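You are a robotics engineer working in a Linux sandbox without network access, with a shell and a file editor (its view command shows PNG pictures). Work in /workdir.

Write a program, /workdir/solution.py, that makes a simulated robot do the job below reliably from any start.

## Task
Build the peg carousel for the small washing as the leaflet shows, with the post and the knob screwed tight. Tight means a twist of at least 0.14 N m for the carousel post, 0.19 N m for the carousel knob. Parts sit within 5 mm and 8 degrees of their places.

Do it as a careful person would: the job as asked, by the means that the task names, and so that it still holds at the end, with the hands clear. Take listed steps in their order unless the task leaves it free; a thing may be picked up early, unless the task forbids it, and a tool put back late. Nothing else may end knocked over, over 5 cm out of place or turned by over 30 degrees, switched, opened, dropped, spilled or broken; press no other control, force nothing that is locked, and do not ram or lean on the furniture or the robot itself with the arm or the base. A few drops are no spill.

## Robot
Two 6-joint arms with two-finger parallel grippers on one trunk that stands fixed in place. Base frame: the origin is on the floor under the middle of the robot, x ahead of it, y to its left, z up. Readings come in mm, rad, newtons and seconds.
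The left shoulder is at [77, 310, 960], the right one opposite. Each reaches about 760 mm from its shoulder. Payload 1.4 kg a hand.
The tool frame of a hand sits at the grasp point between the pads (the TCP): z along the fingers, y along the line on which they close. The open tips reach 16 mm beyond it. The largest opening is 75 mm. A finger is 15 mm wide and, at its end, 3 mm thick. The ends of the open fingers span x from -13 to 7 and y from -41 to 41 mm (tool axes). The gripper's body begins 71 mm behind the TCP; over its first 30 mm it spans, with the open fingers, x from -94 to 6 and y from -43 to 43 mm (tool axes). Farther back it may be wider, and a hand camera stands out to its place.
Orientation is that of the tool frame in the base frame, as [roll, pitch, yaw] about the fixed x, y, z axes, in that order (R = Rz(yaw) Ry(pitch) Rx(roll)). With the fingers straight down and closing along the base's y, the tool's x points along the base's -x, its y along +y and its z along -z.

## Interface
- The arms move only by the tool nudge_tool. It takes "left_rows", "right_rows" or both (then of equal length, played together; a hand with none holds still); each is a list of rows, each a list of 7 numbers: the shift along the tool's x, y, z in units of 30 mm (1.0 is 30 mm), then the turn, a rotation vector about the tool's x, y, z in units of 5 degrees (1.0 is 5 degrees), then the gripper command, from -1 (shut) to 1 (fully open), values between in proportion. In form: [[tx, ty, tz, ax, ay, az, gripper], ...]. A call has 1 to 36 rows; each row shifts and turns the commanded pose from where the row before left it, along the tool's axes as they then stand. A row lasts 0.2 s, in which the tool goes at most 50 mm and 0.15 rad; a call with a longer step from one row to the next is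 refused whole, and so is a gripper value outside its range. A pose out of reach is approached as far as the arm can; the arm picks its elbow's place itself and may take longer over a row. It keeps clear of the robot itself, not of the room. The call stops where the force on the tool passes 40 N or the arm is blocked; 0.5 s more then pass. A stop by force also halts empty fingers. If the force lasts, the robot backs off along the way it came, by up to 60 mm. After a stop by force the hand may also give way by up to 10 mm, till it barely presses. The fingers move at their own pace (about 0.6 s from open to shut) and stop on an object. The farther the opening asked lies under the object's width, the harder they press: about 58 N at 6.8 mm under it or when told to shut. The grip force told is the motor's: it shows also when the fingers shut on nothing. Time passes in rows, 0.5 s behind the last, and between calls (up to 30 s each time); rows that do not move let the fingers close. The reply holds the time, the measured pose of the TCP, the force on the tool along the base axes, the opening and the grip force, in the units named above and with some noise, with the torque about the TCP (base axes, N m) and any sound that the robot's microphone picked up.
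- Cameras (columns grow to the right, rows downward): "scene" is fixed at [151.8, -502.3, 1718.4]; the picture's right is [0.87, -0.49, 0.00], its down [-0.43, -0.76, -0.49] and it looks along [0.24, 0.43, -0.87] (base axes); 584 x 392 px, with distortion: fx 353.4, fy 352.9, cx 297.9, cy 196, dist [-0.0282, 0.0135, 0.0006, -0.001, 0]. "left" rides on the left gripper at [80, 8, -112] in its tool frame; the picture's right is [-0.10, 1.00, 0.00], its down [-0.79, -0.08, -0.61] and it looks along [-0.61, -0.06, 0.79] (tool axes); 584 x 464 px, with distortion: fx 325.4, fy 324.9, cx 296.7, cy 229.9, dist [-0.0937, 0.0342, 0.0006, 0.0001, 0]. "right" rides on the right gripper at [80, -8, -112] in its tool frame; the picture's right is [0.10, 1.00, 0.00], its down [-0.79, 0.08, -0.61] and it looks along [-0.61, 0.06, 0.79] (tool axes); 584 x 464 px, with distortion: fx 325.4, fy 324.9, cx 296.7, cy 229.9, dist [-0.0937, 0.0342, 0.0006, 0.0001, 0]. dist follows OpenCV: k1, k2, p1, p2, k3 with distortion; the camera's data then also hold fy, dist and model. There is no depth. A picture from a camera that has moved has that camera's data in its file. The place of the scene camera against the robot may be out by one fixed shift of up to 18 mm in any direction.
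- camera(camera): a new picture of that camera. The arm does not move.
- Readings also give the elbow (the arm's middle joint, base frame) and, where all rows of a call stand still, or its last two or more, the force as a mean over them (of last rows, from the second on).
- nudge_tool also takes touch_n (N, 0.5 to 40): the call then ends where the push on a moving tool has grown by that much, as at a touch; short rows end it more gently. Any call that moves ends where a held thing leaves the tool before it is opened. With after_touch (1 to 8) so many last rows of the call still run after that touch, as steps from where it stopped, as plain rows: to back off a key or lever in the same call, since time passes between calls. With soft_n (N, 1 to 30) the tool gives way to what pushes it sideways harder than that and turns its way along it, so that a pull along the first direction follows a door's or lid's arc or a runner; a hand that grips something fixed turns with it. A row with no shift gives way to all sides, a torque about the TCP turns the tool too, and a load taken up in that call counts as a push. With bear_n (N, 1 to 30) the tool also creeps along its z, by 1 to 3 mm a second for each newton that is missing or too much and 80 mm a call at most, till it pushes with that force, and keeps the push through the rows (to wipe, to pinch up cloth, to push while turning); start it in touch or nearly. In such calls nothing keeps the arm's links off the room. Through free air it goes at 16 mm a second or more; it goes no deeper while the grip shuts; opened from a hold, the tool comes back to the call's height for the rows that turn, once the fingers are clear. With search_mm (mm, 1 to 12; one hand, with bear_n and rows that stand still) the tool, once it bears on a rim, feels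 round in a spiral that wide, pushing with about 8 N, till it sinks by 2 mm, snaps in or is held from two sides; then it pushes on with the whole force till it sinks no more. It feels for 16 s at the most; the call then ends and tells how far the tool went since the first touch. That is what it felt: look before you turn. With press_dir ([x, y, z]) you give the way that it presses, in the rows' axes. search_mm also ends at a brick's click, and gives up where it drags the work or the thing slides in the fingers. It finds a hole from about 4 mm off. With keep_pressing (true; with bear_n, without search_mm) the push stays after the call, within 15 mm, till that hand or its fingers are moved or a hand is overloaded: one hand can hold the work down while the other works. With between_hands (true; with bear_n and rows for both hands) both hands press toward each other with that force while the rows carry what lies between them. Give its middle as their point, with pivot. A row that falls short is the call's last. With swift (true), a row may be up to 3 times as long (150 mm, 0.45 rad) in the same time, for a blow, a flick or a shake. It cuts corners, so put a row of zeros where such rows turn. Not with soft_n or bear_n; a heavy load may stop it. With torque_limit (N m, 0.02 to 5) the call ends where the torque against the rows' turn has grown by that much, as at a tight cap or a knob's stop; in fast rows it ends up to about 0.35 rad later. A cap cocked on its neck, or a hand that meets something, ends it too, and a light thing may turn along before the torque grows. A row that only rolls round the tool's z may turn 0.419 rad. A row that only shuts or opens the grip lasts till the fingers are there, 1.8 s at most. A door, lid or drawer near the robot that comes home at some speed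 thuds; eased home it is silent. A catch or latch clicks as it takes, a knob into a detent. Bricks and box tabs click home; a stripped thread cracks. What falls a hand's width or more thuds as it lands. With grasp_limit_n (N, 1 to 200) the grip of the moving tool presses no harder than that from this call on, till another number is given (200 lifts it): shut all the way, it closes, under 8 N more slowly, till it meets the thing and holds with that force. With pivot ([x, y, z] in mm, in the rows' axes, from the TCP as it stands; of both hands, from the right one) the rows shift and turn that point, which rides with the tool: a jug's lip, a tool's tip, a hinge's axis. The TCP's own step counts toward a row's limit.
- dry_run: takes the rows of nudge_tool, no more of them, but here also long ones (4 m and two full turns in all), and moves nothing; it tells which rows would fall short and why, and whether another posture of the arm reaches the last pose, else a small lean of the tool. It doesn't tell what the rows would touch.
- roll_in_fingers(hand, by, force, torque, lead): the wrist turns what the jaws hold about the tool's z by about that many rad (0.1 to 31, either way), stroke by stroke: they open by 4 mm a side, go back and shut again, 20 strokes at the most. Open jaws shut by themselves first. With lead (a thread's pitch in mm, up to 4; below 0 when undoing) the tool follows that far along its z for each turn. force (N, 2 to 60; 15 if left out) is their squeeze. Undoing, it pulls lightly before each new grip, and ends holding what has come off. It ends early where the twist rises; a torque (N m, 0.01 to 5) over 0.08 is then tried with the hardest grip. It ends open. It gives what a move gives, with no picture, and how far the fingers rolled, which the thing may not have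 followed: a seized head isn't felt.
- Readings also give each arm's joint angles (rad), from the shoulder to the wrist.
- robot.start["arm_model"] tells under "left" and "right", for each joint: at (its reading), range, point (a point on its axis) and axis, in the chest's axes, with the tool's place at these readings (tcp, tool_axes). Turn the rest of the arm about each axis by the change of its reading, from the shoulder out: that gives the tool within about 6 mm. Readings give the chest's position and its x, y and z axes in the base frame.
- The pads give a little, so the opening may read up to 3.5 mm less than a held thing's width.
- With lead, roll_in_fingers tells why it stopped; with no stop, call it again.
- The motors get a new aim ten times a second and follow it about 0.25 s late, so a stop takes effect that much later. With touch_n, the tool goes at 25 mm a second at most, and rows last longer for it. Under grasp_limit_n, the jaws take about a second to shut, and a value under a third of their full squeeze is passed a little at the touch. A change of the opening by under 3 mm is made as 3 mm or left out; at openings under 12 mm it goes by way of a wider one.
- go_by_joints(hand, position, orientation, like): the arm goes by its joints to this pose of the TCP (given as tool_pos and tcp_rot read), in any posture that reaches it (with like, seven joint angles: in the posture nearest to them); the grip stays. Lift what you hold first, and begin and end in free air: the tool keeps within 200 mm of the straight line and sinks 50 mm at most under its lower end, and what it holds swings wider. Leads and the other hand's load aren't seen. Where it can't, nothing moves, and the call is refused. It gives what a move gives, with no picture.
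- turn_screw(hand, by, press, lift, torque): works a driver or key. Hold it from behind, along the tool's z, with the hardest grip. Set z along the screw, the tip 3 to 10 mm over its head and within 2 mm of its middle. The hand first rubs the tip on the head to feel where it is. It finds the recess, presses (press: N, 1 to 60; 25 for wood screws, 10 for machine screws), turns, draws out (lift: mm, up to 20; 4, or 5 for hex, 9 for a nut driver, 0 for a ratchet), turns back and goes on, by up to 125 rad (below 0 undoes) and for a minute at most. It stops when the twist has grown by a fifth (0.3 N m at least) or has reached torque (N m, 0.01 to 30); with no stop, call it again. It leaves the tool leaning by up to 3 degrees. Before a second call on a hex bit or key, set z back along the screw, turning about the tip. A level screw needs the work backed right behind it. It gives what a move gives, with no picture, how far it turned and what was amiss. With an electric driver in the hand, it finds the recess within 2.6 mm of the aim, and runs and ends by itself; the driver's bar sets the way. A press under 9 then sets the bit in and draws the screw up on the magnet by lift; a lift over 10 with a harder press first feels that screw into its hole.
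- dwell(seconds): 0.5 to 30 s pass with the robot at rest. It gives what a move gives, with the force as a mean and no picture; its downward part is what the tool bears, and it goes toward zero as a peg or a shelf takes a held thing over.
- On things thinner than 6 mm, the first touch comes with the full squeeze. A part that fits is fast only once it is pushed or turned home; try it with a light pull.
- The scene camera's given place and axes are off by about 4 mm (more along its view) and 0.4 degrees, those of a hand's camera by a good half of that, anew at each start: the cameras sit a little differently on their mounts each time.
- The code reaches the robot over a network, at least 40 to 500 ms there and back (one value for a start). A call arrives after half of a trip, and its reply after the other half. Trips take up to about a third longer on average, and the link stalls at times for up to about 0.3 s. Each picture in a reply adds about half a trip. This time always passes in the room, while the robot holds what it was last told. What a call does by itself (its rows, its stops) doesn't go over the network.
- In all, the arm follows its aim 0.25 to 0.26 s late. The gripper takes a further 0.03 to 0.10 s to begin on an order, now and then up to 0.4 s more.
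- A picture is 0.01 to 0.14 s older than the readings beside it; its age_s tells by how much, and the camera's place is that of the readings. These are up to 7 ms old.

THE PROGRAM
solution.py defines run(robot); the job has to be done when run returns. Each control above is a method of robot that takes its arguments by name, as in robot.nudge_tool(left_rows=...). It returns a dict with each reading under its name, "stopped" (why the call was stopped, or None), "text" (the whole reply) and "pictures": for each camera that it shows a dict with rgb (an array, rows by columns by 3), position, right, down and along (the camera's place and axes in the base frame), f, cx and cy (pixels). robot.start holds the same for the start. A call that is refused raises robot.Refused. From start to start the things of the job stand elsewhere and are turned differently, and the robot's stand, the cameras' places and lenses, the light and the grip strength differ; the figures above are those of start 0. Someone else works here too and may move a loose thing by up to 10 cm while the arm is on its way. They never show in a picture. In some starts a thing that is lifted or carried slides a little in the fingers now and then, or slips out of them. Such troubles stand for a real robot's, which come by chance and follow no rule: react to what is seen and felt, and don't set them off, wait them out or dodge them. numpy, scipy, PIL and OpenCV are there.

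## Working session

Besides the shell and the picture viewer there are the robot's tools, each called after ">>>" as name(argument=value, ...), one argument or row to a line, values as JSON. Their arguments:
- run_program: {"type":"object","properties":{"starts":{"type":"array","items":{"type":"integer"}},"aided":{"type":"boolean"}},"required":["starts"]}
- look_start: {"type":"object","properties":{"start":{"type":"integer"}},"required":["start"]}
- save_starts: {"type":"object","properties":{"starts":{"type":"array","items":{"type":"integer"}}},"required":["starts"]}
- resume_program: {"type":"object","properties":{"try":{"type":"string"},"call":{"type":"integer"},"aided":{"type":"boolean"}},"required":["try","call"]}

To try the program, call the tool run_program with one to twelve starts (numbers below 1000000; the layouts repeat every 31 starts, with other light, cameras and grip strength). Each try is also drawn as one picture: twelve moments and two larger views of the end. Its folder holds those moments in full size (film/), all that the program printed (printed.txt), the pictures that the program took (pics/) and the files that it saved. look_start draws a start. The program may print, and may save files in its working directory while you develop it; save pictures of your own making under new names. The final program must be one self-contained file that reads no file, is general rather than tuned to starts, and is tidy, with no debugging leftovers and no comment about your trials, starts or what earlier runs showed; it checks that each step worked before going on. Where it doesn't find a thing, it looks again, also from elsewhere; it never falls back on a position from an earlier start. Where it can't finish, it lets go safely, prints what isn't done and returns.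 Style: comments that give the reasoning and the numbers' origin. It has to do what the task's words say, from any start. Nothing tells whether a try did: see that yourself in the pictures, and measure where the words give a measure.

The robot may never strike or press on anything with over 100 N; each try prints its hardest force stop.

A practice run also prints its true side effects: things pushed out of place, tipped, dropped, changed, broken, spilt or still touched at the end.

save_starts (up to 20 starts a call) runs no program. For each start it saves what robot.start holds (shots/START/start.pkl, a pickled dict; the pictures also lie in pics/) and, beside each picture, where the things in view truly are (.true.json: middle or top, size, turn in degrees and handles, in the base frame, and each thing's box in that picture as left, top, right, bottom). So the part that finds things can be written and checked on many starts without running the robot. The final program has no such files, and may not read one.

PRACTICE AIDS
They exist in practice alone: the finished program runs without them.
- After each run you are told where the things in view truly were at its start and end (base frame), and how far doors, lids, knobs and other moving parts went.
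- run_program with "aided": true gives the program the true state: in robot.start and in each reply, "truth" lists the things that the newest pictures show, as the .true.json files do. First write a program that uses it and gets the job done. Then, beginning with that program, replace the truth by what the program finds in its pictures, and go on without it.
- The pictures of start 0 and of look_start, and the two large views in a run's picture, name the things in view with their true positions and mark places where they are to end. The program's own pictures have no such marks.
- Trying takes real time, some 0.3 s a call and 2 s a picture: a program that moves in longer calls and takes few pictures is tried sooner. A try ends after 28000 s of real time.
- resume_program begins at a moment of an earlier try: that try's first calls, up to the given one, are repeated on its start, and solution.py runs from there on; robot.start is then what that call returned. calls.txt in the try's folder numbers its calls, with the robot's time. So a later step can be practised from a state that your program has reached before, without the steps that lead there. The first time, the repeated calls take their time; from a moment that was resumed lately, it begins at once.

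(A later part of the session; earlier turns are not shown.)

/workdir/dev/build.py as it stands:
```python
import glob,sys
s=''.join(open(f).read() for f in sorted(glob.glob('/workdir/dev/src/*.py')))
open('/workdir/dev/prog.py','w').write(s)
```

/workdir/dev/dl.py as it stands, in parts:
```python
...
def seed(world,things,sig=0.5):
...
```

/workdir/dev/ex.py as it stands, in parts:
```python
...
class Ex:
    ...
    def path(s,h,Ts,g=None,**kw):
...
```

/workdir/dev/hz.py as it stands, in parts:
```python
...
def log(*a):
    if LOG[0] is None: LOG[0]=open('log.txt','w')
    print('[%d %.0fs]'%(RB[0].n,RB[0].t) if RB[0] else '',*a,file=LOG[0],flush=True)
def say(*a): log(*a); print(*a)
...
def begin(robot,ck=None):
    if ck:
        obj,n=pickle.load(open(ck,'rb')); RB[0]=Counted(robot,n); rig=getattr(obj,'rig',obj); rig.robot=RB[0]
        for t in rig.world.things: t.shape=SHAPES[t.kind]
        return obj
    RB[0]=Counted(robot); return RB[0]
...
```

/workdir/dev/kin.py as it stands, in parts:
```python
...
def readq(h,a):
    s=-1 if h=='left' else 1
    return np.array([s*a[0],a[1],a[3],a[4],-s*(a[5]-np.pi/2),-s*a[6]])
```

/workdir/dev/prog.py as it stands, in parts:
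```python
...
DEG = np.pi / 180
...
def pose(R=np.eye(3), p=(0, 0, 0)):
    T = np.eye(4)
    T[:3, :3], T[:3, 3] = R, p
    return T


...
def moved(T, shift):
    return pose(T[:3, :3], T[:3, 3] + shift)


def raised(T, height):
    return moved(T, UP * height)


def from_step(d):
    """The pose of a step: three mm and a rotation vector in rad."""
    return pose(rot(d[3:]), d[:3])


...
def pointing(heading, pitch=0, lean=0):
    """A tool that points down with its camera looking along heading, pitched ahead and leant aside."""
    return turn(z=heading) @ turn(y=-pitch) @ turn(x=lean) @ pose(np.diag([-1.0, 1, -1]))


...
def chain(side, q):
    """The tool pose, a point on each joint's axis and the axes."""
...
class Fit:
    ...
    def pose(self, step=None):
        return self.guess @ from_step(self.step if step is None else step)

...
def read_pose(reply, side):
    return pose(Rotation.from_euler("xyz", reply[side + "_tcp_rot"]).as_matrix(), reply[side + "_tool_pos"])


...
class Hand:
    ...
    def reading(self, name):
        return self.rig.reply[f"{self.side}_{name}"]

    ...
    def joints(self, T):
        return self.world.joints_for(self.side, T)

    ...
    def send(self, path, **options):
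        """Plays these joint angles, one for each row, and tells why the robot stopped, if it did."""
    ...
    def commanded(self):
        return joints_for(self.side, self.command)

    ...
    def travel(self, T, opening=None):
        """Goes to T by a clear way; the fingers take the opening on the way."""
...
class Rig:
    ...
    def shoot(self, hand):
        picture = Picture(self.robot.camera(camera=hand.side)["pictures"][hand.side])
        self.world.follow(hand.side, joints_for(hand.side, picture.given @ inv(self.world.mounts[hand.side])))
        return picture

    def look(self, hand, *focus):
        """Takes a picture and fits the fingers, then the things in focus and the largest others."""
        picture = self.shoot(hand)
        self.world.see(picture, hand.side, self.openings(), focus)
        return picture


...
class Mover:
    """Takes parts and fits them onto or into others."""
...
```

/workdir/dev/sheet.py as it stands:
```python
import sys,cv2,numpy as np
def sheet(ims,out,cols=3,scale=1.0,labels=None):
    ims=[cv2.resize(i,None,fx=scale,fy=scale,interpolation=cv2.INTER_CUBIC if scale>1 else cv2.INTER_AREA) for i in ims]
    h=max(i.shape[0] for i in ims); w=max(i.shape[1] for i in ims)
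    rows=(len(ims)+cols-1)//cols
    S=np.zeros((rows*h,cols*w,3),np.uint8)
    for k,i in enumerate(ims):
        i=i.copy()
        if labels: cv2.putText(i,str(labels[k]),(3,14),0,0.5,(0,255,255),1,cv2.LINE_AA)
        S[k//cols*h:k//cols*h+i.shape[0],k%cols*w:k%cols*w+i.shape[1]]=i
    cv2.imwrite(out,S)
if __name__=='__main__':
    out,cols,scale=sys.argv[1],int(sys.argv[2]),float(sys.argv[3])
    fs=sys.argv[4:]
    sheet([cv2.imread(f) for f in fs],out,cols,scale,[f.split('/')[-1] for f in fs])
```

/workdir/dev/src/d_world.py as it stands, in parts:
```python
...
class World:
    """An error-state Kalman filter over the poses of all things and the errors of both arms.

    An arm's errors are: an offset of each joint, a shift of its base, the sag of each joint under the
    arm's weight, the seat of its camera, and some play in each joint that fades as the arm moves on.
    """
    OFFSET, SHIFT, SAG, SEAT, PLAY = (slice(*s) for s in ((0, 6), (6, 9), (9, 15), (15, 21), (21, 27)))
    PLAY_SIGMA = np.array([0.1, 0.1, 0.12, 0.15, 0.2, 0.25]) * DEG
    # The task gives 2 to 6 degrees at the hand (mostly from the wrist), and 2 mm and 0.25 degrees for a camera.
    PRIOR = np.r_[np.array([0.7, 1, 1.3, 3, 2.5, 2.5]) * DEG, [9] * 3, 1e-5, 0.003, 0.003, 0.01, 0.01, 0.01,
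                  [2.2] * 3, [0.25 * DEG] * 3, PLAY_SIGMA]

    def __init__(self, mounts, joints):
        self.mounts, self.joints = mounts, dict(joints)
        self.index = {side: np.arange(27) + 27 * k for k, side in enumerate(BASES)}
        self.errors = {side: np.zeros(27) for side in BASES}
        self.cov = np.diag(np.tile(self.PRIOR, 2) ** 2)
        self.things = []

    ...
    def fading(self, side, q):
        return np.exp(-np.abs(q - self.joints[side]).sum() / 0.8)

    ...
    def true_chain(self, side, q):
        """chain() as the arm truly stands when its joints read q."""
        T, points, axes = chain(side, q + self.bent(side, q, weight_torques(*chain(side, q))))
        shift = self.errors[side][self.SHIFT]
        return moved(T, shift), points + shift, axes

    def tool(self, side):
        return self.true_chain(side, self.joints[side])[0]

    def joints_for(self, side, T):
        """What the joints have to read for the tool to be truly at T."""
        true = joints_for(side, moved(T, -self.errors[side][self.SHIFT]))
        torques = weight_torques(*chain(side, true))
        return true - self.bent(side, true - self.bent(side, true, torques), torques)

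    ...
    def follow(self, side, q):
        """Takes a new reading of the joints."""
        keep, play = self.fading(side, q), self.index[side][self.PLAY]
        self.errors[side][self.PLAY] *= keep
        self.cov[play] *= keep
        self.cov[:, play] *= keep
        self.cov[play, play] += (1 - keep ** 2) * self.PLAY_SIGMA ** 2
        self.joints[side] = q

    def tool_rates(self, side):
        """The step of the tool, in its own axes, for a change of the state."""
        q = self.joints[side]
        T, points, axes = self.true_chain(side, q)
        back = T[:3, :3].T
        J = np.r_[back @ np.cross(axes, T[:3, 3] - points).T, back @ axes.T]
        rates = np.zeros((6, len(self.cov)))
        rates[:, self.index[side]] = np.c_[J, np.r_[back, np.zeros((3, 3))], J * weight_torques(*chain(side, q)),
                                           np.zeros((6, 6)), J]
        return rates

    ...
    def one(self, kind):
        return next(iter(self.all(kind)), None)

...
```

View /workdir/v/a.png

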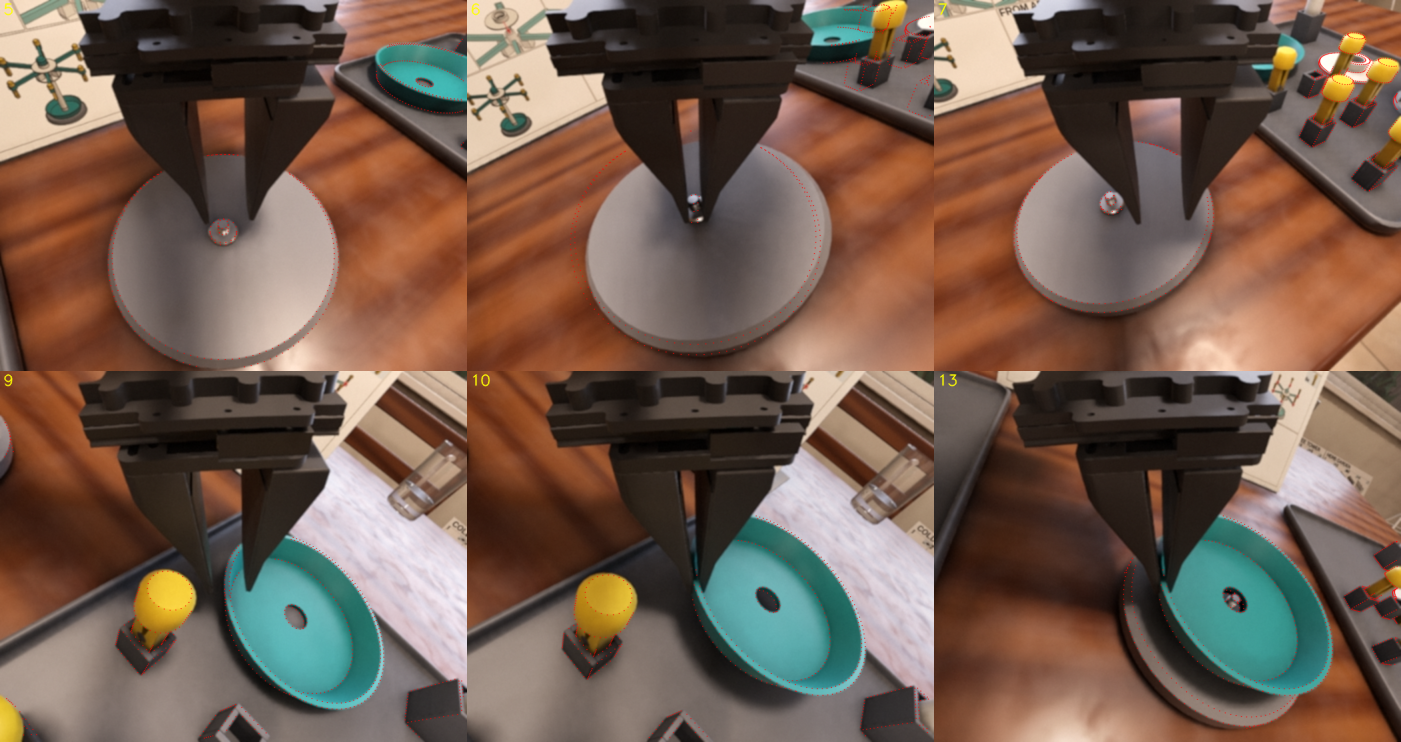

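```bash
cat > /workdir/solution.py <<'EOF'
import sys; sys.path.insert(0,'/workdir/dev')
from hz import *
def run(robot):
    rb=begin(robot); M=Mover(rb); W=M.world; L,R=M.hands['left'],M.hands['right']; h=L
    T=pose(pointing(-20,20)[:3,:3],[420,150,980]); q=joints_for('left',T); h.run([q]); D=[]
    def rd(): return W.joints['left'].copy()
    def P(qq): return chain('left',qq)[0][:3,3]-T[:3,3]
    for k in range(8):
        h.send([q]); a=rd(); ja=np.array(h.reading('joint angles'))
        if k%2: M.rig.shoot(h); log('still',P(a),'cam',P(rd()),(a-q)/DEG,(rd()-q)/DEG,ja*1000)
        else: log('still',P(a),ja*1000)
    way=np.sign(joints_for('left',raised(T,-5))-q+1e-5); log(way)
    for name,prof in (('cur',(1,1,.5,.15,0)),('fast',(1,1,0)),('slow',(1,1,.8,.6,.45,.3,.2,.1,.05,0)),('big',(2,2,1.3,.6,.2,0)),('lin',(1.5,1.5,1.25,1,.75,.5,.25,0)),
                      ('dith',(1,-.9,.8,-.7,.6,-.5,.45,-.4,.35,-.3,.25,-.2,.15,-.1,0))):
        A=[]
        for k in range(7):
            h.send([q-way*h.RUN_UP*f for f in prof]); A.append(rd())
        A=np.array(A[1:]); X=np.array([P(a) for a in A]); say(name,'mean',X.mean(0),'sd',X.std(0),'dq',(A.mean(0)-q)/DEG,'sd',A.std(0)/DEG)
    for k in range(12):
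        h.send([joints_for('left',raised(T,-k))]); log('down',k,P(rd())+UP*k,(rd()-h.commanded())/DEG)
    r=rb.dwell(seconds=5); log(read_pose(r,'left')[:3,3]-T[:3,3])
EOF
```

```text
(no output)
```

>>> run_program(
  starts=[0,5,9],
  aided=true,
)

```text
start 0: the program ran to its end; ended at 120 s after 68 calls; force stops 0; side effects: none; picture: runs/007_start0/film.png
truly, at the start (base frame, mm): carousel foot middle [521.0, 179.0, 771.0], turned -175.0 degrees; drip dish middle [576.0, -136.0, 772.0], turned -92.0 degrees; carousel hub middle [375.0, -236.0, 785.0], turned -92.0 degrees; carousel arm middle [357.0, 423.0, 778.0], turned -83.0 degrees; hanging peg middle [356.0, -72.0, 793.0], turned -92.0 degrees; carousel arm middle [401.0, 428.0, 778.0], turned -83.0 degrees; hanging peg middle [354.0, -134.0, 793.0], turned -92.0 degrees; carousel arm middle [445.0, 434.0, 778.0], turned -83.0 degrees; hanging peg middle [418.0, -75.0, 793.0], turned -92.0 degrees; carousel arm middle [488.0, 440.0, 778.0], turned -83.0 degrees; hanging peg middle [416.0, -137.0, 793.0], turned -92.0 degrees; carousel arm middle [532.0, 445.0, 778.0], turned -83.0 degrees; hanging peg middle [480.0, -77.0, 793.0], turned -92.0 degrees; carousel arm middle [576.0, 451.0, 778.0], turned -83.0 degrees; hanging peg middle [467.0, -166.0, 793.0], turned 86.0 degrees; clamp disc middle [489.0, -241.0, 768.0], turned -92.0 degrees
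truly, at the end (base frame, mm): carousel foot middle [521.0, 179.0, 771.0], turned -175.0 degrees; drip dish middle [576.0, -136.0, 772.0], turned -92.0 degrees; carousel hub middle [375.0, -236.0, 785.0], turned -92.0 degrees; carousel arm middle [357.0, 423.0, 778.0], turned -83.0 degrees; hanging peg middle [356.0, -72.0, 793.0], turned -92.0 degrees; carousel arm middle [401.0, 428.0, 778.0], turned -83.0 degrees; hanging peg middle [354.0, -134.0, 793.0], turned -92.0 degrees; carousel arm middle [445.0, 434.0, 778.0], turned -83.0 degrees; hanging peg middle [418.0, -75.0, 793.0], turned -92.0 degrees; carousel arm middle [488.0, 440.0, 778.0], turned -83.0 degrees; hanging peg middle [416.0, -137.0, 793.0], turned -92.0 degrees; carousel arm middle [532.0, 445.0, 778.0], turned -83.0 degrees; hanging peg middle [480.0, -77.0, 793.0], turned -92.0 degrees; carousel arm middle [576.0, 451.0, 778.0], turned -83.0 degrees; hanging peg middle [467.0, -166.0, 793.0], turned 86.0 degrees; clamp disc middle [489.0, -241.0, 768.0], turned -92.0 degrees
cur mean [-2.1  -1.17 -1.38] sd [0.37 0.17 0.3 ] dq [-0.07  0.3  -0.19  0.55 -0.64 -0.59] sd [0.03 0.09 0.18 0.18 0.08 0.06]
fast mean [-2.52 -1.1  -0.37] sd [0.49 0.63 0.45] dq [-0.1   0.33 -0.47  0.92 -0.64 -0.73] sd [0.12 0.09 0.07 0.08 0.1  0.09]
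slow mean [-2.77 -0.87 -1.93] sd [0.68 0.26 0.34] dq [-0.12  0.16  0.12  0.42 -0.51 -0.59] sd [0.03 0.26 0.29 0.15 0.08 0.09]
big mean [-2.25 -0.82 -2.9 ] sd [0.34 0.33 0.18] dq [-0.1   0.37  0.04  0.4  -0.48 -0.6 ] sd [0.05 0.12 0.18 0.13 0.07 0.07]
lin mean [-1.38 -0.77 -2.18] sd [0.63 0.2  0.49] dq [-0.03  0.45 -0.2   0.45 -0.54 -0.72] sd [0.07 0.12 0.19 0.1  0.11 0.12]
dith mean [ 0.83 -0.08 -0.93] sd [0.96 0.38 1.01] dq [ 0.06  0.29 -0.19  0.01 -0.07 -0.1 ] sd [0.02 0.07 0.2  0.1  0.05 0.06]

start 5: the program ran to its end; ended at 119 s after 68 calls; force stops 0; side effects: none; picture: runs/007_start5/film.png
truly, at the start (base frame, mm): carousel foot middle [428.0, 99.0, 771.0], turned -126.0 degrees; drip dish middle [540.0, -140.0, 772.0], turned -87.0 degrees; carousel hub middle [350.0, -258.0, 785.0], turned -87.0 degrees; carousel arm middle [308.0, 368.0, 778.0], turned -89.0 degrees; hanging peg middle [316.0, -97.0, 793.0], turned -87.0 degrees; carousel arm middle [352.0, 369.0, 778.0], turned -89.0 degrees; hanging peg middle [319.0, -159.0, 793.0], turned -87.0 degrees; carousel arm middle [381.0, 469.0, 768.0], turned 6.0 degrees; hanging peg middle [378.0, -94.0, 793.0], turned -87.0 degrees; carousel arm middle [440.0, 370.0, 778.0], turned -89.0 degrees; hanging peg middle [381.0, -156.0, 793.0], turned -87.0 degrees; carousel arm middle [484.0, 371.0, 778.0], turned -89.0 degrees; hanging peg middle [440.0, -90.0, 793.0], turned -87.0 degrees; carousel arm middle [528.0, 371.0, 778.0], turned -89.0 degrees; hanging peg middle [443.0, -152.0, 793.0], turned -87.0 degrees; clamp disc middle [464.0, -252.0, 768.0], turned -87.0 degrees
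truly, at the end (base frame, mm): carousel foot middle [428.0, 99.0, 771.0], turned -126.0 degrees; drip dish middle [540.0, -140.0, 772.0], turned -87.0 degrees; carousel hub middle [350.0, -258.0, 785.0], turned -87.0 degrees; carousel arm middle [308.0, 368.0, 778.0], turned -89.0 degrees; hanging peg middle [316.0, -97.0, 793.0], turned -87.0 degrees; carousel arm middle [352.0, 369.0, 778.0], turned -89.0 degrees; hanging peg middle [319.0, -159.0, 793.0], turned -87.0 degrees; carousel arm middle [381.0, 469.0, 768.0], turned 6.0 degrees; hanging peg middle [378.0, -94.0, 793.0], turned -87.0 degrees; carousel arm middle [440.0, 370.0, 778.0], turned -89.0 degrees; hanging peg middle [381.0, -156.0, 793.0], turned -87.0 degrees; carousel arm middle [484.0, 371.0, 778.0], turned -89.0 degrees; hanging peg middle [440.0, -90.0, 793.0], turned -87.0 degrees; carousel arm middle [528.0, 371.0, 778.0], turned -89.0 degrees; hanging peg middle [443.0, -152.0, 793.0], turned -87.0 degrees; clamp disc middle [464.0, -252.0, 768.0], turned -87.0 degrees
cur mean [-2.25 -0.95 -1.68] sd [0.51 0.62 0.17] dq [-0.13  0.36 -0.21  0.63 -0.44 -0.55] sd [0.12 0.23 0.35 0.23 0.14 0.13]
fast mean [-4.03 -1.38 -2.3 ] sd [0.5  0.44 0.46] dq [-0.24  0.19  0.13  0.64 -0.56 -0.59] sd [0.05 0.11 0.1  0.05 0.09 0.11]
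slow mean [-2.97 -0.68 -2.95] sd [0.45 0.42 0.28] dq [-0.14  0.23  0.24  0.37 -0.41 -0.48] sd [0.08 0.1  0.11 0.04 0.07 0.09]
big mean [-2.65 -0.28 -3.15] sd [0.38 0.56 0.51] dq [-0.07  0.4   0.04  0.54 -0.43 -0.59] sd [0.1  0.05 0.09 0.08 0.09 0.11]
lin mean [-1.78 -0.73 -3.33] sd [0.68 0.29 0.39] dq [-0.05  0.64 -0.23  0.59 -0.49 -0.52] sd [0.06 0.18 0.23 0.12 0.08 0.07]
dith mean [ 0.75  0.13 -1.98] sd [0.64 0.44 0.78] dq [ 0.04  0.31  0.02 -0.15  0.03 -0.06] sd [0.08 0.07 0.22 0.08 0.08 0.04]

start 9: the program ran to its end; ended at 122 s after 68 calls; force stops 0; side effects: none; picture: runs/007_start9/film.png
truly, at the start (base frame, mm): carousel foot middle [459.0, 286.0, 771.0], turned -69.0 degrees; drip dish middle [477.0, -28.0, 772.0], turned -92.0 degrees; carousel hub middle [277.0, -131.0, 785.0], turned -92.0 degrees; carousel arm middle [250.0, 566.0, 778.0], turned -92.0 degrees; hanging peg middle [257.0, 33.0, 793.0], turned -92.0 degrees; carousel arm middle [294.0, 565.0, 778.0], turned -92.0 degrees; hanging peg middle [255.0, -29.0, 793.0], turned -92.0 degrees; carousel arm middle [338.0, 563.0, 778.0], turned -92.0 degrees; hanging peg middle [319.0, 31.0, 793.0], turned -92.0 degrees; carousel arm middle [382.0, 562.0, 778.0], turned -92.0 degrees; hanging peg middle [317.0, -31.0, 793.0], turned -92.0 degrees; carousel arm middle [426.0, 560.0, 778.0], turned -92.0 degrees; hanging peg middle [381.0, 29.0, 793.0], turned -92.0 degrees; carousel arm middle [470.0, 559.0, 778.0], turned -92.0 degrees; hanging peg middle [379.0, -33.0, 793.0], turned -92.0 degrees; clamp disc middle [392.0, -134.0, 768.0], turned -92.0 degrees
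truly, at the end (base frame, mm): carousel foot middle [459.0, 286.0, 771.0], turned -69.0 degrees; drip dish middle [477.0, -28.0, 772.0], turned -92.0 degrees; carousel hub middle [277.0, -131.0, 785.0], turned -92.0 degrees; carousel arm middle [250.0, 566.0, 778.0], turned -92.0 degrees; hanging peg middle [257.0, 33.0, 793.0], turned -92.0 degrees; carousel arm middle [294.0, 565.0, 778.0], turned -92.0 degrees; hanging peg middle [255.0, -29.0, 793.0], turned -92.0 degrees; carousel arm middle [338.0, 563.0, 778.0], turned -92.0 degrees; hanging peg middle [319.0, 31.0, 793.0], turned -92.0 degrees; carousel arm middle [382.0, 562.0, 778.0], turned -92.0 degrees; hanging peg middle [317.0, -31.0, 793.0], turned -92.0 degrees; carousel arm middle [426.0, 560.0, 778.0], turned -92.0 degrees; hanging peg middle [381.0, 29.0, 793.0], turned -92.0 degrees; carousel arm middle [470.0, 559.0, 778.0], turned -92.0 degrees; hanging peg middle [379.0, -33.0, 793.0], turned -92.0 degrees; clamp disc middle [392.0, -134.0, 768.0], turned -92.0 degrees
cur mean [-1.88 -1.08 -1.32] sd [0.63 0.39 0.6 ] dq [-0.05  0.48 -0.46  0.79 -0.65 -0.59] sd [0.09 0.14 0.25 0.13 0.07 0.1 ]
fast mean [-2.42 -1.02 -1.38] sd [0.62 0.84 0.65] dq [-0.07  0.38 -0.31  0.76 -0.66 -0.73] sd [0.1  0.22 0.33 0.19 0.09 0.14]
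slow mean [-2.72 -1.1  -2.02] sd [0.35 0.56 0.4 ] dq [-0.12  0.13  0.19  0.31 -0.61 -0.69] sd [0.08 0.13 0.21 0.1  0.06 0.11]
big mean [-1.77 -0.85 -3.07] sd [0.51 0.76 0.67] dq [-0.07  0.63 -0.27  0.62 -0.54 -0.72] sd [0.13 0.2  0.17 0.11 0.1  0.1 ]
lin mean [-1.33 -0.9  -2.98] sd [0.79 0.38 0.75] dq [-0.06  0.68 -0.35  0.6  -0.52 -0.73] sd [0.08 0.17 0.14 0.15 0.09 0.09]
dith mean [ 1.32  0.32 -1.55] sd [0.97 0.75 0.96] dq [ 0.17  0.39 -0.18 -0.06 -0.17 -0.24] sd [0.09 0.14 0.25 0.09 0.02 0.03]
```

```bash
cd /workdir; ls -la --time-style=full-iso runs/00[789]*/log.txt; grep -v mean runs/007*/log.txt | cut -c1-200
```

```text
-rw-r--r-- 1 agent agent 2736 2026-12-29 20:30:00.281462704 +0000 runs/007_start0/log.txt
-rw-r--r-- 1 agent agent 2736 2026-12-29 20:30:02.654467030 +0000 runs/007_start5/log.txt
-rw-r--r-- 1 agent agent 2734 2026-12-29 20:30:09.085849893 +0000 runs/007_start9/log.txt
runs/007_start0/log.txt:[2 4s] still [-2.  -1.3  1.5] [ 401.  291.    0. 1482. 1021. 1581.   38.]
runs/007_start0/log.txt:[4 5s] still [-2.1 -1.3  1.5] cam [-2.26 -1.39  1.26] [-0.19 -0.21 -0.08  0.4  -0.35 -0.39] [-0.26 -0.23 -0.    0.35 -0.21 -0.33] [ 401.  291.    0. 1482. 1021. 1581.   38.]
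runs/007_start0/log.txt:[5 6s] still [-2.1 -1.3  1.4] [ 401.  291.    0. 1482. 1021. 1581.   38.]
runs/007_start0/log.txt:[7 7s] still [-2.1 -1.3  1.4] cam [-2.38 -1.38  1.13] [-0.19 -0.21 -0.06  0.38 -0.35 -0.39] [-0.27 -0.24  0.04  0.33 -0.21 -0.32] [ 401.  291.    0. 1482. 1021. 1581.   38.]
runs/007_start0/log.txt:[8 8s] still [-2.1 -1.3  1.3] [ 401.  291.    0. 1482. 1021. 1581.   38.]
runs/007_start0/log.txt:[10 9s] still [-2.2 -1.3  1.3] cam [-2.4  -1.37  1.1 ] [-0.2  -0.23 -0.01  0.35 -0.35 -0.38] [-0.27 -0.24  0.03  0.34 -0.21 -0.32] [ 401.  291.    0. 1482. 1021. 1581.   38.]
runs/007_start0/log.txt:[11 10s] still [-2.2 -1.3  1.2] [ 401.  291.    0. 1482. 1021. 1581.   38.]
runs/007_start0/log.txt:[13 10s] still [-2.2 -1.3  1.2] cam [-2.41 -1.36  0.97] [-0.19 -0.18 -0.06  0.41 -0.35 -0.38] [-0.27 -0.23  0.05  0.33 -0.21 -0.32] [ 401.  291.    0. 1482. 1021. 1581.   38.]
runs/007_start0/log.txt:[13 10s] [ 1. -1.  1. -1.  1.  1.]
runs/007_start0/log.txt:[56 105s] down 0 [-0.6  0.6 -2.6] [ 0.05  0.31  0.11  0.1  -0.03 -0.12]
runs/007_start0/log.txt:[57 106s] down 1 [-0.4  0.4 -1.7] [ 0.03  0.37 -0.18  0.33 -0.03 -0.1 ]
runs/007_start0/log.txt:[58 106s] down 2 [-0.3  1.4 -2.3] [ 0.21  0.36 -0.03  0.25 -0.12 -0.16]
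runs/007_start0/log.txt:[59 107s] down 3 [-0.1  0.6 -1.8] [ 0.1   0.42 -0.22  0.32 -0.11 -0.17]
runs/007_start0/log.txt:[60 108s] down 4 [ 0.   0.7 -1.9] [ 0.12  0.43 -0.21  0.3  -0.12 -0.19]
runs/007_start0/log.txt:[61 109s] down 5 [-0.1  0.7 -1.9] [ 0.12  0.41 -0.19  0.29 -0.11 -0.18]
runs/007_start0/log.txt:[62 110s] down 6 [ 0.5  0.1 -1.2] [ 0.06  0.37 -0.26  0.17 -0.09 -0.14]
runs/007_start0/log.txt:[63 110s] down 7 [ 0.2  0.4 -1.6] [ 0.09  0.39 -0.21  0.22 -0.1  -0.16]
runs/007_start0/log.txt:[64 111s] down 8 [-0.2  0.6 -1.4] [ 0.07  0.4  -0.29  0.41 -0.04 -0.14]
runs/007_start0/log.txt:[65 112s] down 9 [-0.5  0.6 -2. ] [ 0.05  0.34 -0.07  0.25 -0.04 -0.13]
runs/007_start0/log.txt:[66 113s] down 10 [-0.1  0.5 -1.5] [ 0.09  0.32 -0.14  0.22 -0.11 -0.16]
runs/007_start0/log.txt:[67 114s] down 11 [ 0.3  0.2 -0.6] [ 0.07  0.32 -0.33  0.29 -0.1  -0.14]
runs/007_start0/log.txt:[68 119s] [ -0.3   0.4 -12.4]
runs/007_start5/log.txt:[2 4s] still [-2.1  1.9  0.8] [ 391.  295.    0. 1480. 1028. 1580.   31.]
runs/007_start5/log.txt:[4 5s] still [-2.   1.8  0.8] cam [-1.64  2.2   0.83] [ 0.26 -0.08 -0.15  0.74 -0.52 -0.81] [ 0.35 -0.03 -0.24  0.78 -0.58 -0.88] [ 393.  295.    0. 1480. 1028. 1580.   31.]
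runs/007_start5/log.txt:[5 6s] still [-2.   1.8  0.9] [ 393.  295.    0. 1478. 1028. 1580.   31.]
runs/007_start5/log.txt:[7 7s] still [-1.9  1.7  0.9] cam [-1.52  2.08  0.96] [ 0.25 -0.05 -0.22  0.77 -0.51 -0.8 ] [ 0.34 -0.01 -0.29  0.8  -0.58 -0.88] [ 393.  295.    0. 1478. 1028. 1580.   31.]
runs/007_start5/log.txt:[8 8s] still [-1.8  1.7  0.9] [ 393.  295.    0. 1478. 1028. 1580.   31.]
runs/007_start5/log.txt:[10 9s] still [-1.8  1.7  1. ] cam [-1.4   2.07  1.  ] [ 0.26 -0.03 -0.27  0.8  -0.52 -0.8 ] [ 0.35  0.   -0.31  0.78 -0.58 -0.88] [ 393.  295.    0. 1478. 1028. 1580.   31.]
runs/007_start5/log.txt:[11 10s] still [-1.8  1.6  1. ] [ 393.  295.    0. 1478. 1028. 1580.   31.]
runs/007_start5/log.txt:[13 10s] still [-1.7  1.6  1. ] cam [-1.38  1.96  1.02] [ 0.25  0.   -0.31  0.81 -0.51 -0.8 ] [ 0.33  0.   -0.31  0.78 -0.57 -0.87] [ 393.  295.    0. 1478. 1028. 1580.   31.]
runs/007_start5/log.txt:[13 10s] [ 1. -1.  1. -1.  1.  1.]
runs/007_start5/log.txt:[56 104s] down 0 [ 0.4  0.1 -3. ] [ 0.03  0.34  0.19 -0.24  0.02  0.  ]
runs/007_start5/log.txt:[57 105s] down 1 [-0.4  0.4 -3.3] [ 0.    0.37  0.19 -0.03  0.08  0.03]
runs/007_start5/log.txt:[58 106s] down 2 [-0.4  0.2 -2.9] [-0.02  0.28  0.23 -0.1   0.05 -0.05]
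runs/007_start5/log.txt:[59 107s] down 3 [-0.9  0.5 -3.2] [-0.01  0.37  0.15  0.12  0.04 -0.07]
runs/007_start5/log.txt:[60 107s] down 4 [-0.6  0.2 -2.3] [-0.03  0.35 -0.02  0.19  0.05 -0.04]
runs/007_start5/log.txt:[61 108s] down 5 [ 0.1 -0.2 -1.9] [-0.05  0.43 -0.19  0.17  0.06 -0.03]
runs/007_start5/log.txt:[62 109s] down 6 [ 0.1 -0.3 -1.9] [-0.06  0.44 -0.2   0.18  0.07 -0.02]
runs/007_start5/log.txt:[63 110s] down 7 [-0.7  0.3 -3.1] [-0.05  0.33  0.19  0.    0.11 -0.03]
runs/007_start5/log.txt:[64 111s] down 8 [-0.5  0.6 -3.4] [ 0.03  0.34  0.24 -0.06  0.05 -0.05]
runs/007_start5/log.txt:[65 111s] down 9 [-1.1  0.3 -3.5] [-0.05  0.3   0.31 -0.03  0.05 -0.03]
runs/007_start5/log.txt:[66 112s] down 10 [-0.8  0.1 -2.5] [-0.06  0.27  0.14  0.05  0.04 -0.07]
runs/007_start5/log.txt:[67 113s] down 11 [-0.7  0.6 -3. ] [ 0.01  0.25  0.28 -0.06  0.08  0.02]
runs/007_start5/log.txt:[68 119s] [ -0.7   0.6 -14. ]
runs/007_start9/log.txt:[2 5s] still [-2.7  0.9  2. ] [ 394.  295.    0. 1473. 1033. 1576.   35.]
runs/007_start9/log.txt:[4 6s] still [-2.6  0.8  2.1] cam [-3.04  0.95  1.95] [ 0.16 -0.06 -0.49  1.1  -0.6  -0.54] [ 0.12 -0.22 -0.24  0.96 -0.52 -0.52] [ 394.  295.    0. 1473. 1033. 1576.   35.]
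runs/007_start9/log.txt:[5 7s] still [-2.6  0.8  2.1] [ 394.  295.    0. 1473. 1033. 1576.   35.]
runs/007_start9/log.txt:[7 8s] still [-2.5  0.7  2.1] cam [-2.92  0.85  1.98] [ 0.14 -0.09 -0.44  1.03 -0.57 -0.48] [ 0.11 -0.2  -0.27  0.96 -0.51 -0.52] [ 394.  295.    0. 1473. 1033. 1576.   35.]
runs/007_start9/log.txt:[8 9s] still [-2.5  0.7  2.1] [ 394.  295.    0. 1473. 1033. 1576.   35.]
runs/007_start9/log.txt:[10 10s] still [-2.4  0.7  2.1] cam [-2.9   0.85  2.01] [ 0.15 -0.06 -0.47  1.03 -0.58 -0.49] [ 0.11 -0.21 -0.26  0.94 -0.51 -0.52] [ 394.  295.    0. 1473. 1033. 1576.   35.]
runs/007_start9/log.txt:[11 11s] still [-2.4  0.7  2.1] [ 394.  295.    0. 1473. 1033. 1576.   35.]
runs/007_start9/log.txt:[13 12s] still [-2.3  0.7  2.3] cam [-2.78  0.75  2.03] [ 0.16 -0.04 -0.55  1.09 -0.58 -0.49] [ 0.1  -0.18 -0.29  0.94 -0.51 -0.51] [ 394.  295.    0. 1473. 1033. 1576.   35.]
runs/007_start9/log.txt:[13 12s] [ 1. -1.  1. -1.  1.  1.]
runs/007_start9/log.txt:[56 107s] down 0 [ 2.4 -0.  -1.5] [ 0.24  0.6  -0.47 -0.03 -0.32 -0.3 ]
runs/007_start9/log.txt:[57 108s] down 1 [ 2.4  0.  -0.6] [ 0.24  0.61 -0.68  0.18 -0.32 -0.3 ]
runs/007_start9/log.txt:[58 109s] down 2 [ 2.5  0.3 -0.2] [ 0.28  0.66 -0.85  0.35 -0.32 -0.29]
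runs/007_start9/log.txt:[59 110s] down 3 [ 1.6  0.5 -0.2] [ 0.27  0.67 -0.9   0.62 -0.34 -0.33]
runs/007_start9/log.txt:[60 111s] down 4 [1.5 0.6 0.8] [ 0.28  0.65 -1.09  0.84 -0.35 -0.34]
runs/007_start9/log.txt:[61 112s] down 5 [ 0.2  0.6 -0.3] [ 0.2   0.64 -0.88  0.92 -0.33 -0.27]
runs/007_start9/log.txt:[62 112s] down 6 [ 0.7  0.7 -0.3] [ 0.25  0.63 -0.85  0.78 -0.34 -0.31]
runs/007_start9/log.txt:[63 113s] down 7 [ 0.1  0.9 -1.4] [ 0.24  0.59 -0.57  0.65 -0.35 -0.3 ]
runs/007_start9/log.txt:[64 114s] down 8 [ 0.2  0.8 -1.3] [ 0.23  0.62 -0.63  0.68 -0.34 -0.29]
runs/007_start9/log.txt:[65 115s] down 9 [-0.1  0.9 -1.6] [ 0.23  0.55 -0.47  0.59 -0.34 -0.29]
runs/007_start9/log.txt:[66 116s] down 10 [ 0.1  0.9 -0.6] [ 0.24  0.59 -0.75  0.83 -0.35 -0.3 ]
runs/007_start9/log.txt:[67 117s] down 11 [ 0.   1.  -0.7] [ 0.25  0.67 -0.85  0.97 -0.35 -0.31]
runs/007_start9/log.txt:[68 122s] [ -0.1   1.1 -11.9]
```

```bash
cd /workdir/dev; python3 - <<'EOF'
p='/workdir/dev/src/d_world.py'; s=open(p).read()
s=s.replace('''    arm's weight, the seat of its camera, and some play in each joint that fades as the arm moves on.
''','''    arm's weight, the seat of its camera, some play in each joint that fades as the arm moves on, and
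    the noise of the newest reading.
''')
s=s.replace("OFFSET, SHIFT, SAG, SEAT, PLAY = (slice(*s) for s in ((0, 6), (6, 9), (9, 15), (15, 21), (21, 27)))","OFFSET, SHIFT, SAG, SEAT, PLAY, NOISE = (slice(*s) for s in itertools.pairwise((0, 6, 9, 15, 21, 27, 33)))")
s=s.replace('''    # The task gives 2 to 6''','''    NOISE_SIGMA = np.r_[[0.3] * 3, [0.06 * DEG] * 3]
    # The task gives 2 to 6''').replace("[0.25 * DEG] * 3, PLAY_SIGMA]","[0.25 * DEG] * 3, PLAY_SIGMA, NOISE_SIGMA]")
s=s.replace("np.arange(27) + 27 * k","np.arange(33) + 33 * k").replace("np.zeros(27)","np.zeros(33)")
s=s.replace("return self.true_chain(side, self.joints[side])[0]","return self.true_chain(side, self.joints[side])[0] @ from_step(self.errors[side][self.NOISE])")
s=s.replace('''        keep, play = self.fading(side, q), self.index[side][self.PLAY]
        self.errors[side][self.PLAY] *= keep
        self.cov[play] *= keep
        self.cov[:, play] *= keep
        self.cov[play, play] += (1 - keep ** 2) * self.PLAY_SIGMA ** 2
''','''        for part, keep, sigma in ((self.PLAY, self.fading(side, q), self.PLAY_SIGMA), (self.NOISE, 0, self.NOISE_SIGMA)):
            index = self.index[side][part]
            self.errors[side][part] *= keep
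            self.cov[index] *= keep
            self.cov[:, index] *= keep
            self.cov[index, index] += (1 - keep ** 2) * sigma ** 2
''').replace("np.zeros((6, 6)), J]","np.zeros((6, 6)), J, np.eye(6)]")
open(p,'w').write(s)
EOF
python3 --version; python3 build.py
cat > /workdir/solution.py <<'EOF'
import sys; sys.path.insert(0,'/workdir/dev')
from hz import *
def run(robot):
    rb=begin(robot); M=Mover(rb); W=M.world; seed(W,rb.truth); L,R=M.hands['left'],M.hands['right']; h=R
    c=W.one('peg tray').T[:3,3]; h.travel(pose(pointing(0,0)[:3,:3],[c[0]-120,c[1],1000])); M.rig.look(h)
    T=pose(pointing(10,15)[:3,:3],W.one('hub').T[:3,3]+[0,20,105]); h.travel(T); M.rig.look(h); M.rig.look(h); q=h.joints(T); D=[]
    def rec(tag):
        a=W.joints['right'].copy(); M.rig.look(h); D.append(dict(tag=tag,cmd=h.commanded(),read=a,cam=W.joints['right'].copy(),true=h.tool(),ja=h.reading('joint angles'),F=h.reading('contact_force')))
    way=np.sign(h.joints(raised(T,-5))-q+1e-5); log(way)
    for name,prof in (('cur',(1,1,.5,.15,0)),('slow',(1,1,.8,.6,.45,.3,.2,.1,.05,0)),('big',(2,2,1.3,.6,.2,0))):
        for k in range(6):
            h.send([q-way*h.RUN_UP*f for f in prof]); rec(name)
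    for k in range(1,9): h.send([h.joints(raised(T,-k))]); rec('down')
    for ax in (0,1):
        for k in (1,2,3,4,5,4,3,2,1,0): h.send([h.joints(moved(raised(T,-8),np.eye(3)[ax]*k))]); rec('ax%d'%ax)
    pickle.dump((D,T),open('D.pkl','wb'))
EOF
```

```text
Python 3.13.15
```

>>> run_program(
  starts=[6,9],
  aided=true,
)

```text
start 6: the program ran to its end; ended at 88 s after 97 calls; force stops 0; side effects: none; picture: runs/008_start6/film.png
truly, at the start (base frame, mm): carousel foot middle [468.0, 251.0, 771.0], turned -127.0 degrees; drip dish middle [540.0, -24.0, 772.0], turned -86.0 degrees; carousel hub middle [350.0, -144.0, 785.0], turned -86.0 degrees; carousel arm middle [311.0, 542.0, 778.0], turned -88.0 degrees; hanging peg middle [315.0, 17.0, 793.0], turned -86.0 degrees; carousel arm middle [355.0, 544.0, 778.0], turned -88.0 degrees; hanging peg middle [319.0, -45.0, 793.0], turned -86.0 degrees; carousel arm middle [399.0, 545.0, 778.0], turned -88.0 degrees; hanging peg middle [377.0, 21.0, 793.0], turned -86.0 degrees; carousel arm middle [443.0, 547.0, 778.0], turned -88.0 degrees; hanging peg middle [381.0, -41.0, 793.0], turned -86.0 degrees; carousel arm middle [487.0, 549.0, 778.0], turned -88.0 degrees; hanging peg middle [439.0, 25.0, 793.0], turned -86.0 degrees; carousel arm middle [531.0, 550.0, 778.0], turned -88.0 degrees; hanging peg middle [443.0, -37.0, 793.0], turned -86.0 degrees; clamp disc middle [465.0, -137.0, 768.0], turned -86.0 degrees
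truly, at the end (base frame, mm): carousel foot middle [468.0, 251.0, 771.0], turned -127.0 degrees; drip dish middle [540.0, -24.0, 772.0], turned -86.0 degrees; carousel hub middle [350.0, -144.0, 785.0], turned -86.0 degrees; carousel arm middle [311.0, 542.0, 778.0], turned -88.0 degrees; hanging peg middle [315.0, 17.0, 793.0], turned -86.0 degrees; carousel arm middle [355.0, 544.0, 778.0], turned -88.0 degrees; hanging peg middle [319.0, -45.0, 793.0], turned -86.0 degrees; carousel arm middle [399.0, 545.0, 778.0], turned -88.0 degrees; hanging peg middle [377.0, 21.0, 793.0], turned -86.0 degrees; carousel arm middle [443.0, 547.0, 778.0], turned -88.0 degrees; hanging peg middle [381.0, -41.0, 793.0], turned -86.0 degrees; carousel arm middle [487.0, 549.0, 778.0], turned -88.0 degrees; hanging peg middle [439.0, 25.0, 793.0], turned -86.0 degrees; carousel arm middle [531.0, 550.0, 778.0], turned -88.0 degrees; hanging peg middle [443.0, -37.0, 793.0], turned -86.0 degrees; clamp disc middle [465.0, -137.0, 768.0], turned -86.0 degrees

start 9: the program ran to its end; ended at 86 s after 97 calls; force stops 0; side effects: none; picture: runs/008_start9/film.png
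truly, at the start (base frame, mm): carousel foot middle [459.0, 286.0, 771.0], turned -69.0 degrees; drip dish middle [477.0, -28.0, 772.0], turned -92.0 degrees; carousel hub middle [277.0, -131.0, 785.0], turned -92.0 degrees; carousel arm middle [250.0, 566.0, 778.0], turned -92.0 degrees; hanging peg middle [257.0, 33.0, 793.0], turned -92.0 degrees; carousel arm middle [294.0, 565.0, 778.0], turned -92.0 degrees; hanging peg middle [255.0, -29.0, 793.0], turned -92.0 degrees; carousel arm middle [338.0, 563.0, 778.0], turned -92.0 degrees; hanging peg middle [319.0, 31.0, 793.0], turned -92.0 degrees; carousel arm middle [382.0, 562.0, 778.0], turned -92.0 degrees; hanging peg middle [317.0, -31.0, 793.0], turned -92.0 degrees; carousel arm middle [426.0, 560.0, 778.0], turned -92.0 degrees; hanging peg middle [381.0, 29.0, 793.0], turned -92.0 degrees; carousel arm middle [470.0, 559.0, 778.0], turned -92.0 degrees; hanging peg middle [379.0, -33.0, 793.0], turned -92.0 degrees; clamp disc middle [392.0, -134.0, 768.0], turned -92.0 degrees
truly, at the end (base frame, mm): carousel foot middle [459.0, 286.0, 771.0], turned -69.0 degrees; drip dish middle [477.0, -28.0, 772.0], turned -92.0 degrees; carousel hub middle [277.0, -131.0, 785.0], turned -92.0 degrees; carousel arm middle [250.0, 566.0, 778.0], turned -92.0 degrees; hanging peg middle [257.0, 33.0, 793.0], turned -92.0 degrees; carousel arm middle [294.0, 565.0, 778.0], turned -92.0 degrees; hanging peg middle [255.0, -29.0, 793.0], turned -92.0 degrees; carousel arm middle [338.0, 563.0, 778.0], turned -92.0 degrees; hanging peg middle [319.0, 31.0, 793.0], turned -92.0 degrees; carousel arm middle [382.0, 562.0, 778.0], turned -92.0 degrees; hanging peg middle [317.0, -31.0, 793.0], turned -92.0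 degrees; carousel arm middle [426.0, 560.0, 778.0], turned -92.0 degrees; hanging peg middle [381.0, 29.0, 793.0], turned -92.0 degrees; carousel arm middle [470.0, 559.0, 778.0], turned -92.0 degrees; hanging peg middle [379.0, -33.0, 793.0], turned -92.0 degrees; clamp disc middle [392.0, -134.0, 768.0], turned -92.0 degrees
```

```bash
cd /workdir/dev; cat > t3.py <<'EOF'
from dl import *
import glob
for f in sorted(glob.glob('../runs/008*/D.pkl')):
    D,T=pickle.load(open(f,'rb')); print(f)
    P=lambda q:chain('right',q)[0][:3,3]
    from kin import readq
    for tag in ('cur','slow','big'):
        d=[x for x in D if x['tag']==tag][1:]; tr=np.array([x['true'][:3,3] for x in d]); rd=np.array([P(x['read']) for x in d]); cm=np.array([P(x['cam']) for x in d]); ja=np.array([P(readq('right',x['ja'])) for x in d])
        print(tag,'true sd',tr.std(0),'read-true',(rd-tr).std(0),'cam-true',(cm-tr).std(0),'joints-true',(ja-tr).std(0))
    d=[x for x in D if x['tag'] not in('cur','slow','big')]; o=P(D[17]['cmd']); t0=D[17]['true'][:3,3]; r0=P(D[17]['read'])
    if '6' in f[-8:]:
      for x in d: print(x['tag'],(P(x['cmd'])-o).round(1),(x['true'][:3,3]-t0).round(1),(P(x['read'])-r0).round(1),(x['read']-x['cmd'])/DEG)
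    tr=np.array([x['true'][:3,3] for x in D]); print('all',[(np.array([P(g(x)) for x in D])-tr).std(0) for g in (lambda x:x['read'],lambda x:x['cam'],lambda x:readq('right',x['ja']))])
EOF
python3 t3.py
```

```text
../runs/008_start6/D.pkl
cur true sd [0.17 0.38 0.4 ] read-true [0.21 0.09 0.07] cam-true [0.12 0.08 0.02] joints-true [0.24 0.22 0.23]
slow true sd [0.46 0.26 0.75] read-true [0.14 0.41 0.35] cam-true [0.13 0.23 0.05] joints-true [0.25 0.48 0.38]
big true sd [0.64 0.21 0.66] read-true [0.25 0.14 0.23] cam-true [0.28 0.26 0.08] joints-true [0.33 0.16 0.2 ]
down [-1.3  1.4 -1.5] [-2.2  1.2 -2.6] [-1.8  0.7 -2.4] [ 0.03 -0.61  0.47  0.22  0.48 -0.62]
down [-1.3  1.5 -2.5] [-1.9  1.6 -3.1] [-1.6  1.1 -3. ] [ 0.05 -0.53  0.27  0.41  0.48 -0.65]
down [-1.2  1.4 -3.5] [-1.7  1.7 -3.8] [-1.5  1.2 -3.9] [ 0.08 -0.52  0.22  0.44  0.49 -0.64]
down [-1.2  1.3 -4.5] [-1.3  1.9 -5.6] [-0.8  0.8 -5.6] [-0.03 -0.39  0.2   0.29  0.51 -0.52]
down [-1.   1.  -5.6] [-1.2  1.9 -6.2] [-0.4  0.7 -6.1] [-0.03 -0.38  0.06  0.43  0.56 -0.43]
down [-0.9  0.8 -6.6] [-1.   1.9 -7.6] [-0.3  0.5 -7.6] [ 0.02 -0.3   0.07  0.39  0.47 -0.43]
down [-0.8  0.6 -7.6] [-0.9  2.  -8.2] [-0.2  1.2 -8.3] [ 0.15 -0.24 -0.08  0.48  0.49 -0.4 ]
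down [-0.8  0.6 -8.6] [ -1.4   1.7 -10. ] [ -0.7   0.5 -10.4] [ 0.1  -0.3   0.26  0.18  0.48 -0.36]
ax0 [ 0.   0.8 -8.6] [ -1.4   1.6 -10.9] [ -0.3   0.5 -10.9] [ 0.11 -0.26  0.33  0.19  0.45 -0.53]
ax0 [ 1.1  0.7 -8.5] [ -0.2   1.7 -11.5] [  0.8  -0.  -11.5] [ 0.09 -0.18  0.4   0.11  0.35 -0.5 ]
ax0 [ 2.3  0.6 -8.5] [  0.4   1.1 -11.7] [  1.5  -0.3 -11.7] [ 0.1  -0.23  0.53  0.04  0.36 -0.46]
ax0 [ 3.4  0.5 -8.4] [  1.7   1.8 -11.3] [  3.    0.3 -11.3] [ 0.14 -0.2   0.41  0.05  0.44 -0.44]
ax0 [ 4.4  0.3 -8.4] [  3.3   1.3 -10.9] [  4.4  -0.2 -11. ] [ 0.11 -0.38  0.58 -0.17  0.35 -0.37]
ax0 [ 3.5  0.4 -8.5] [  3.3   1.4 -10.9] [  4.    0.3 -11. ] [ 0.13 -0.24  0.39 -0.12  0.36 -0.27]
ax0 [ 2.3  0.6 -8.5] [  3.2   1.3 -11. ] [  3.8   1.  -10.8] [ 0.12 -0.06  0.08 -0.02  0.35 -0.21]
ax0 [ 1.2  0.9 -8.4] [  2.    0.6 -11.8] [  2.8   0.8 -11.3] [ 0.07  0.09  0.01  0.07  0.29 -0.19]
ax0 [-0.1  1.3 -8.4] [  1.3   1.3 -11.9] [  1.7   1.4 -11.4] [ 0.07  0.22 -0.14  0.15  0.37 -0.14]
ax0 [-1.1  1.5 -8.3] [ -0.1   1.4 -12. ] [  0.3   1.4 -11.4] [ 0.13  0.17 -0.03  0.11  0.25 -0.06]
ax1 [-1.1  2.6 -8.2] [ -0.6   2.  -12. ] [ -0.2   2.  -11.5] [ 0.1   0.07  0.16  0.05  0.27 -0.04]
ax1 [-1.1  3.6 -8.1] [ -0.9   2.6 -12. ] [ -0.6   2.8 -11.6] [ 0.09  0.    0.29 -0.01  0.28 -0.04]
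ax1 [-1.   4.6 -8.1] [ -1.2   3.4 -12. ] [ -0.9   3.3 -11.5] [ 0.05 -0.11  0.42 -0.03  0.32  0.01]
ax1 [-1.1  5.5 -8.1] [ -0.    4.9 -10.8] [  0.4   4.8 -10.5] [ 0.02 -0.19  0.29 -0.13  0.32  0.06]
ax1 [-1.   6.5 -8.1] [ -0.3   5.6 -10.7] [  0.1   5.7 -10.4] [ 0.03 -0.27  0.36 -0.14  0.33  0.05]
ax1 [-1.3  5.6 -8.2] [ -0.3   5.7 -10.6] [  0.2   5.7 -10.3] [ 0.14 -0.15  0.16 -0.07  0.29 -0.06]
ax1 [-1.4  4.7 -8.2] [ -0.3   5.7 -10.7] [  0.5   4.8 -10.4] [ 0.11 -0.08  0.08 -0.07  0.28 -0.08]
ax1 [-1.3  3.4 -8.2] [ -1.    5.2 -11.3] [  0.1   3.8 -10.9] [ 0.18  0.02  0.07 -0.01  0.27 -0.21]
ax1 [-1.2  2.  -8.3] [ -1.8   4.1 -12.1] [ -0.4   2.5 -11.5] [ 0.21  0.16  0.    0.14  0.32 -0.28]
ax1 [-0.9  0.7 -8.2] [ -1.7   2.3 -12.7] [ -0.5   0.7 -12.2] [ 0.18  0.27  0.05  0.18  0.29 -0.37]
all [array([0.37, 0.62, 0.26]), array([0.38, 0.57, 0.21]), array([0.5 , 0.68, 0.33])]
../runs/008_start9/D.pkl
cur true sd [0.72 0.64 0.98] read-true [0.13 0.13 0.13] cam-true [0.08 0.08 0.11] joints-true [0.16 0.29 0.24]
slow true sd [0.36 0.64 0.7 ] read-true [0.2  0.12 0.04] cam-true [0.11 0.12 0.11] joints-true [0.23 0.29 0.23]
big true sd [0.42 0.27 0.45] read-true [0.07 0.16 0.32] cam-true [0.13 0.14 0.13] joints-true [0.26 0.11 0.18]
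all [array([0.47, 0.53, 0.21]), array([0.43, 0.5 , 0.18]), array([0.5 , 0.47, 0.24])]
```

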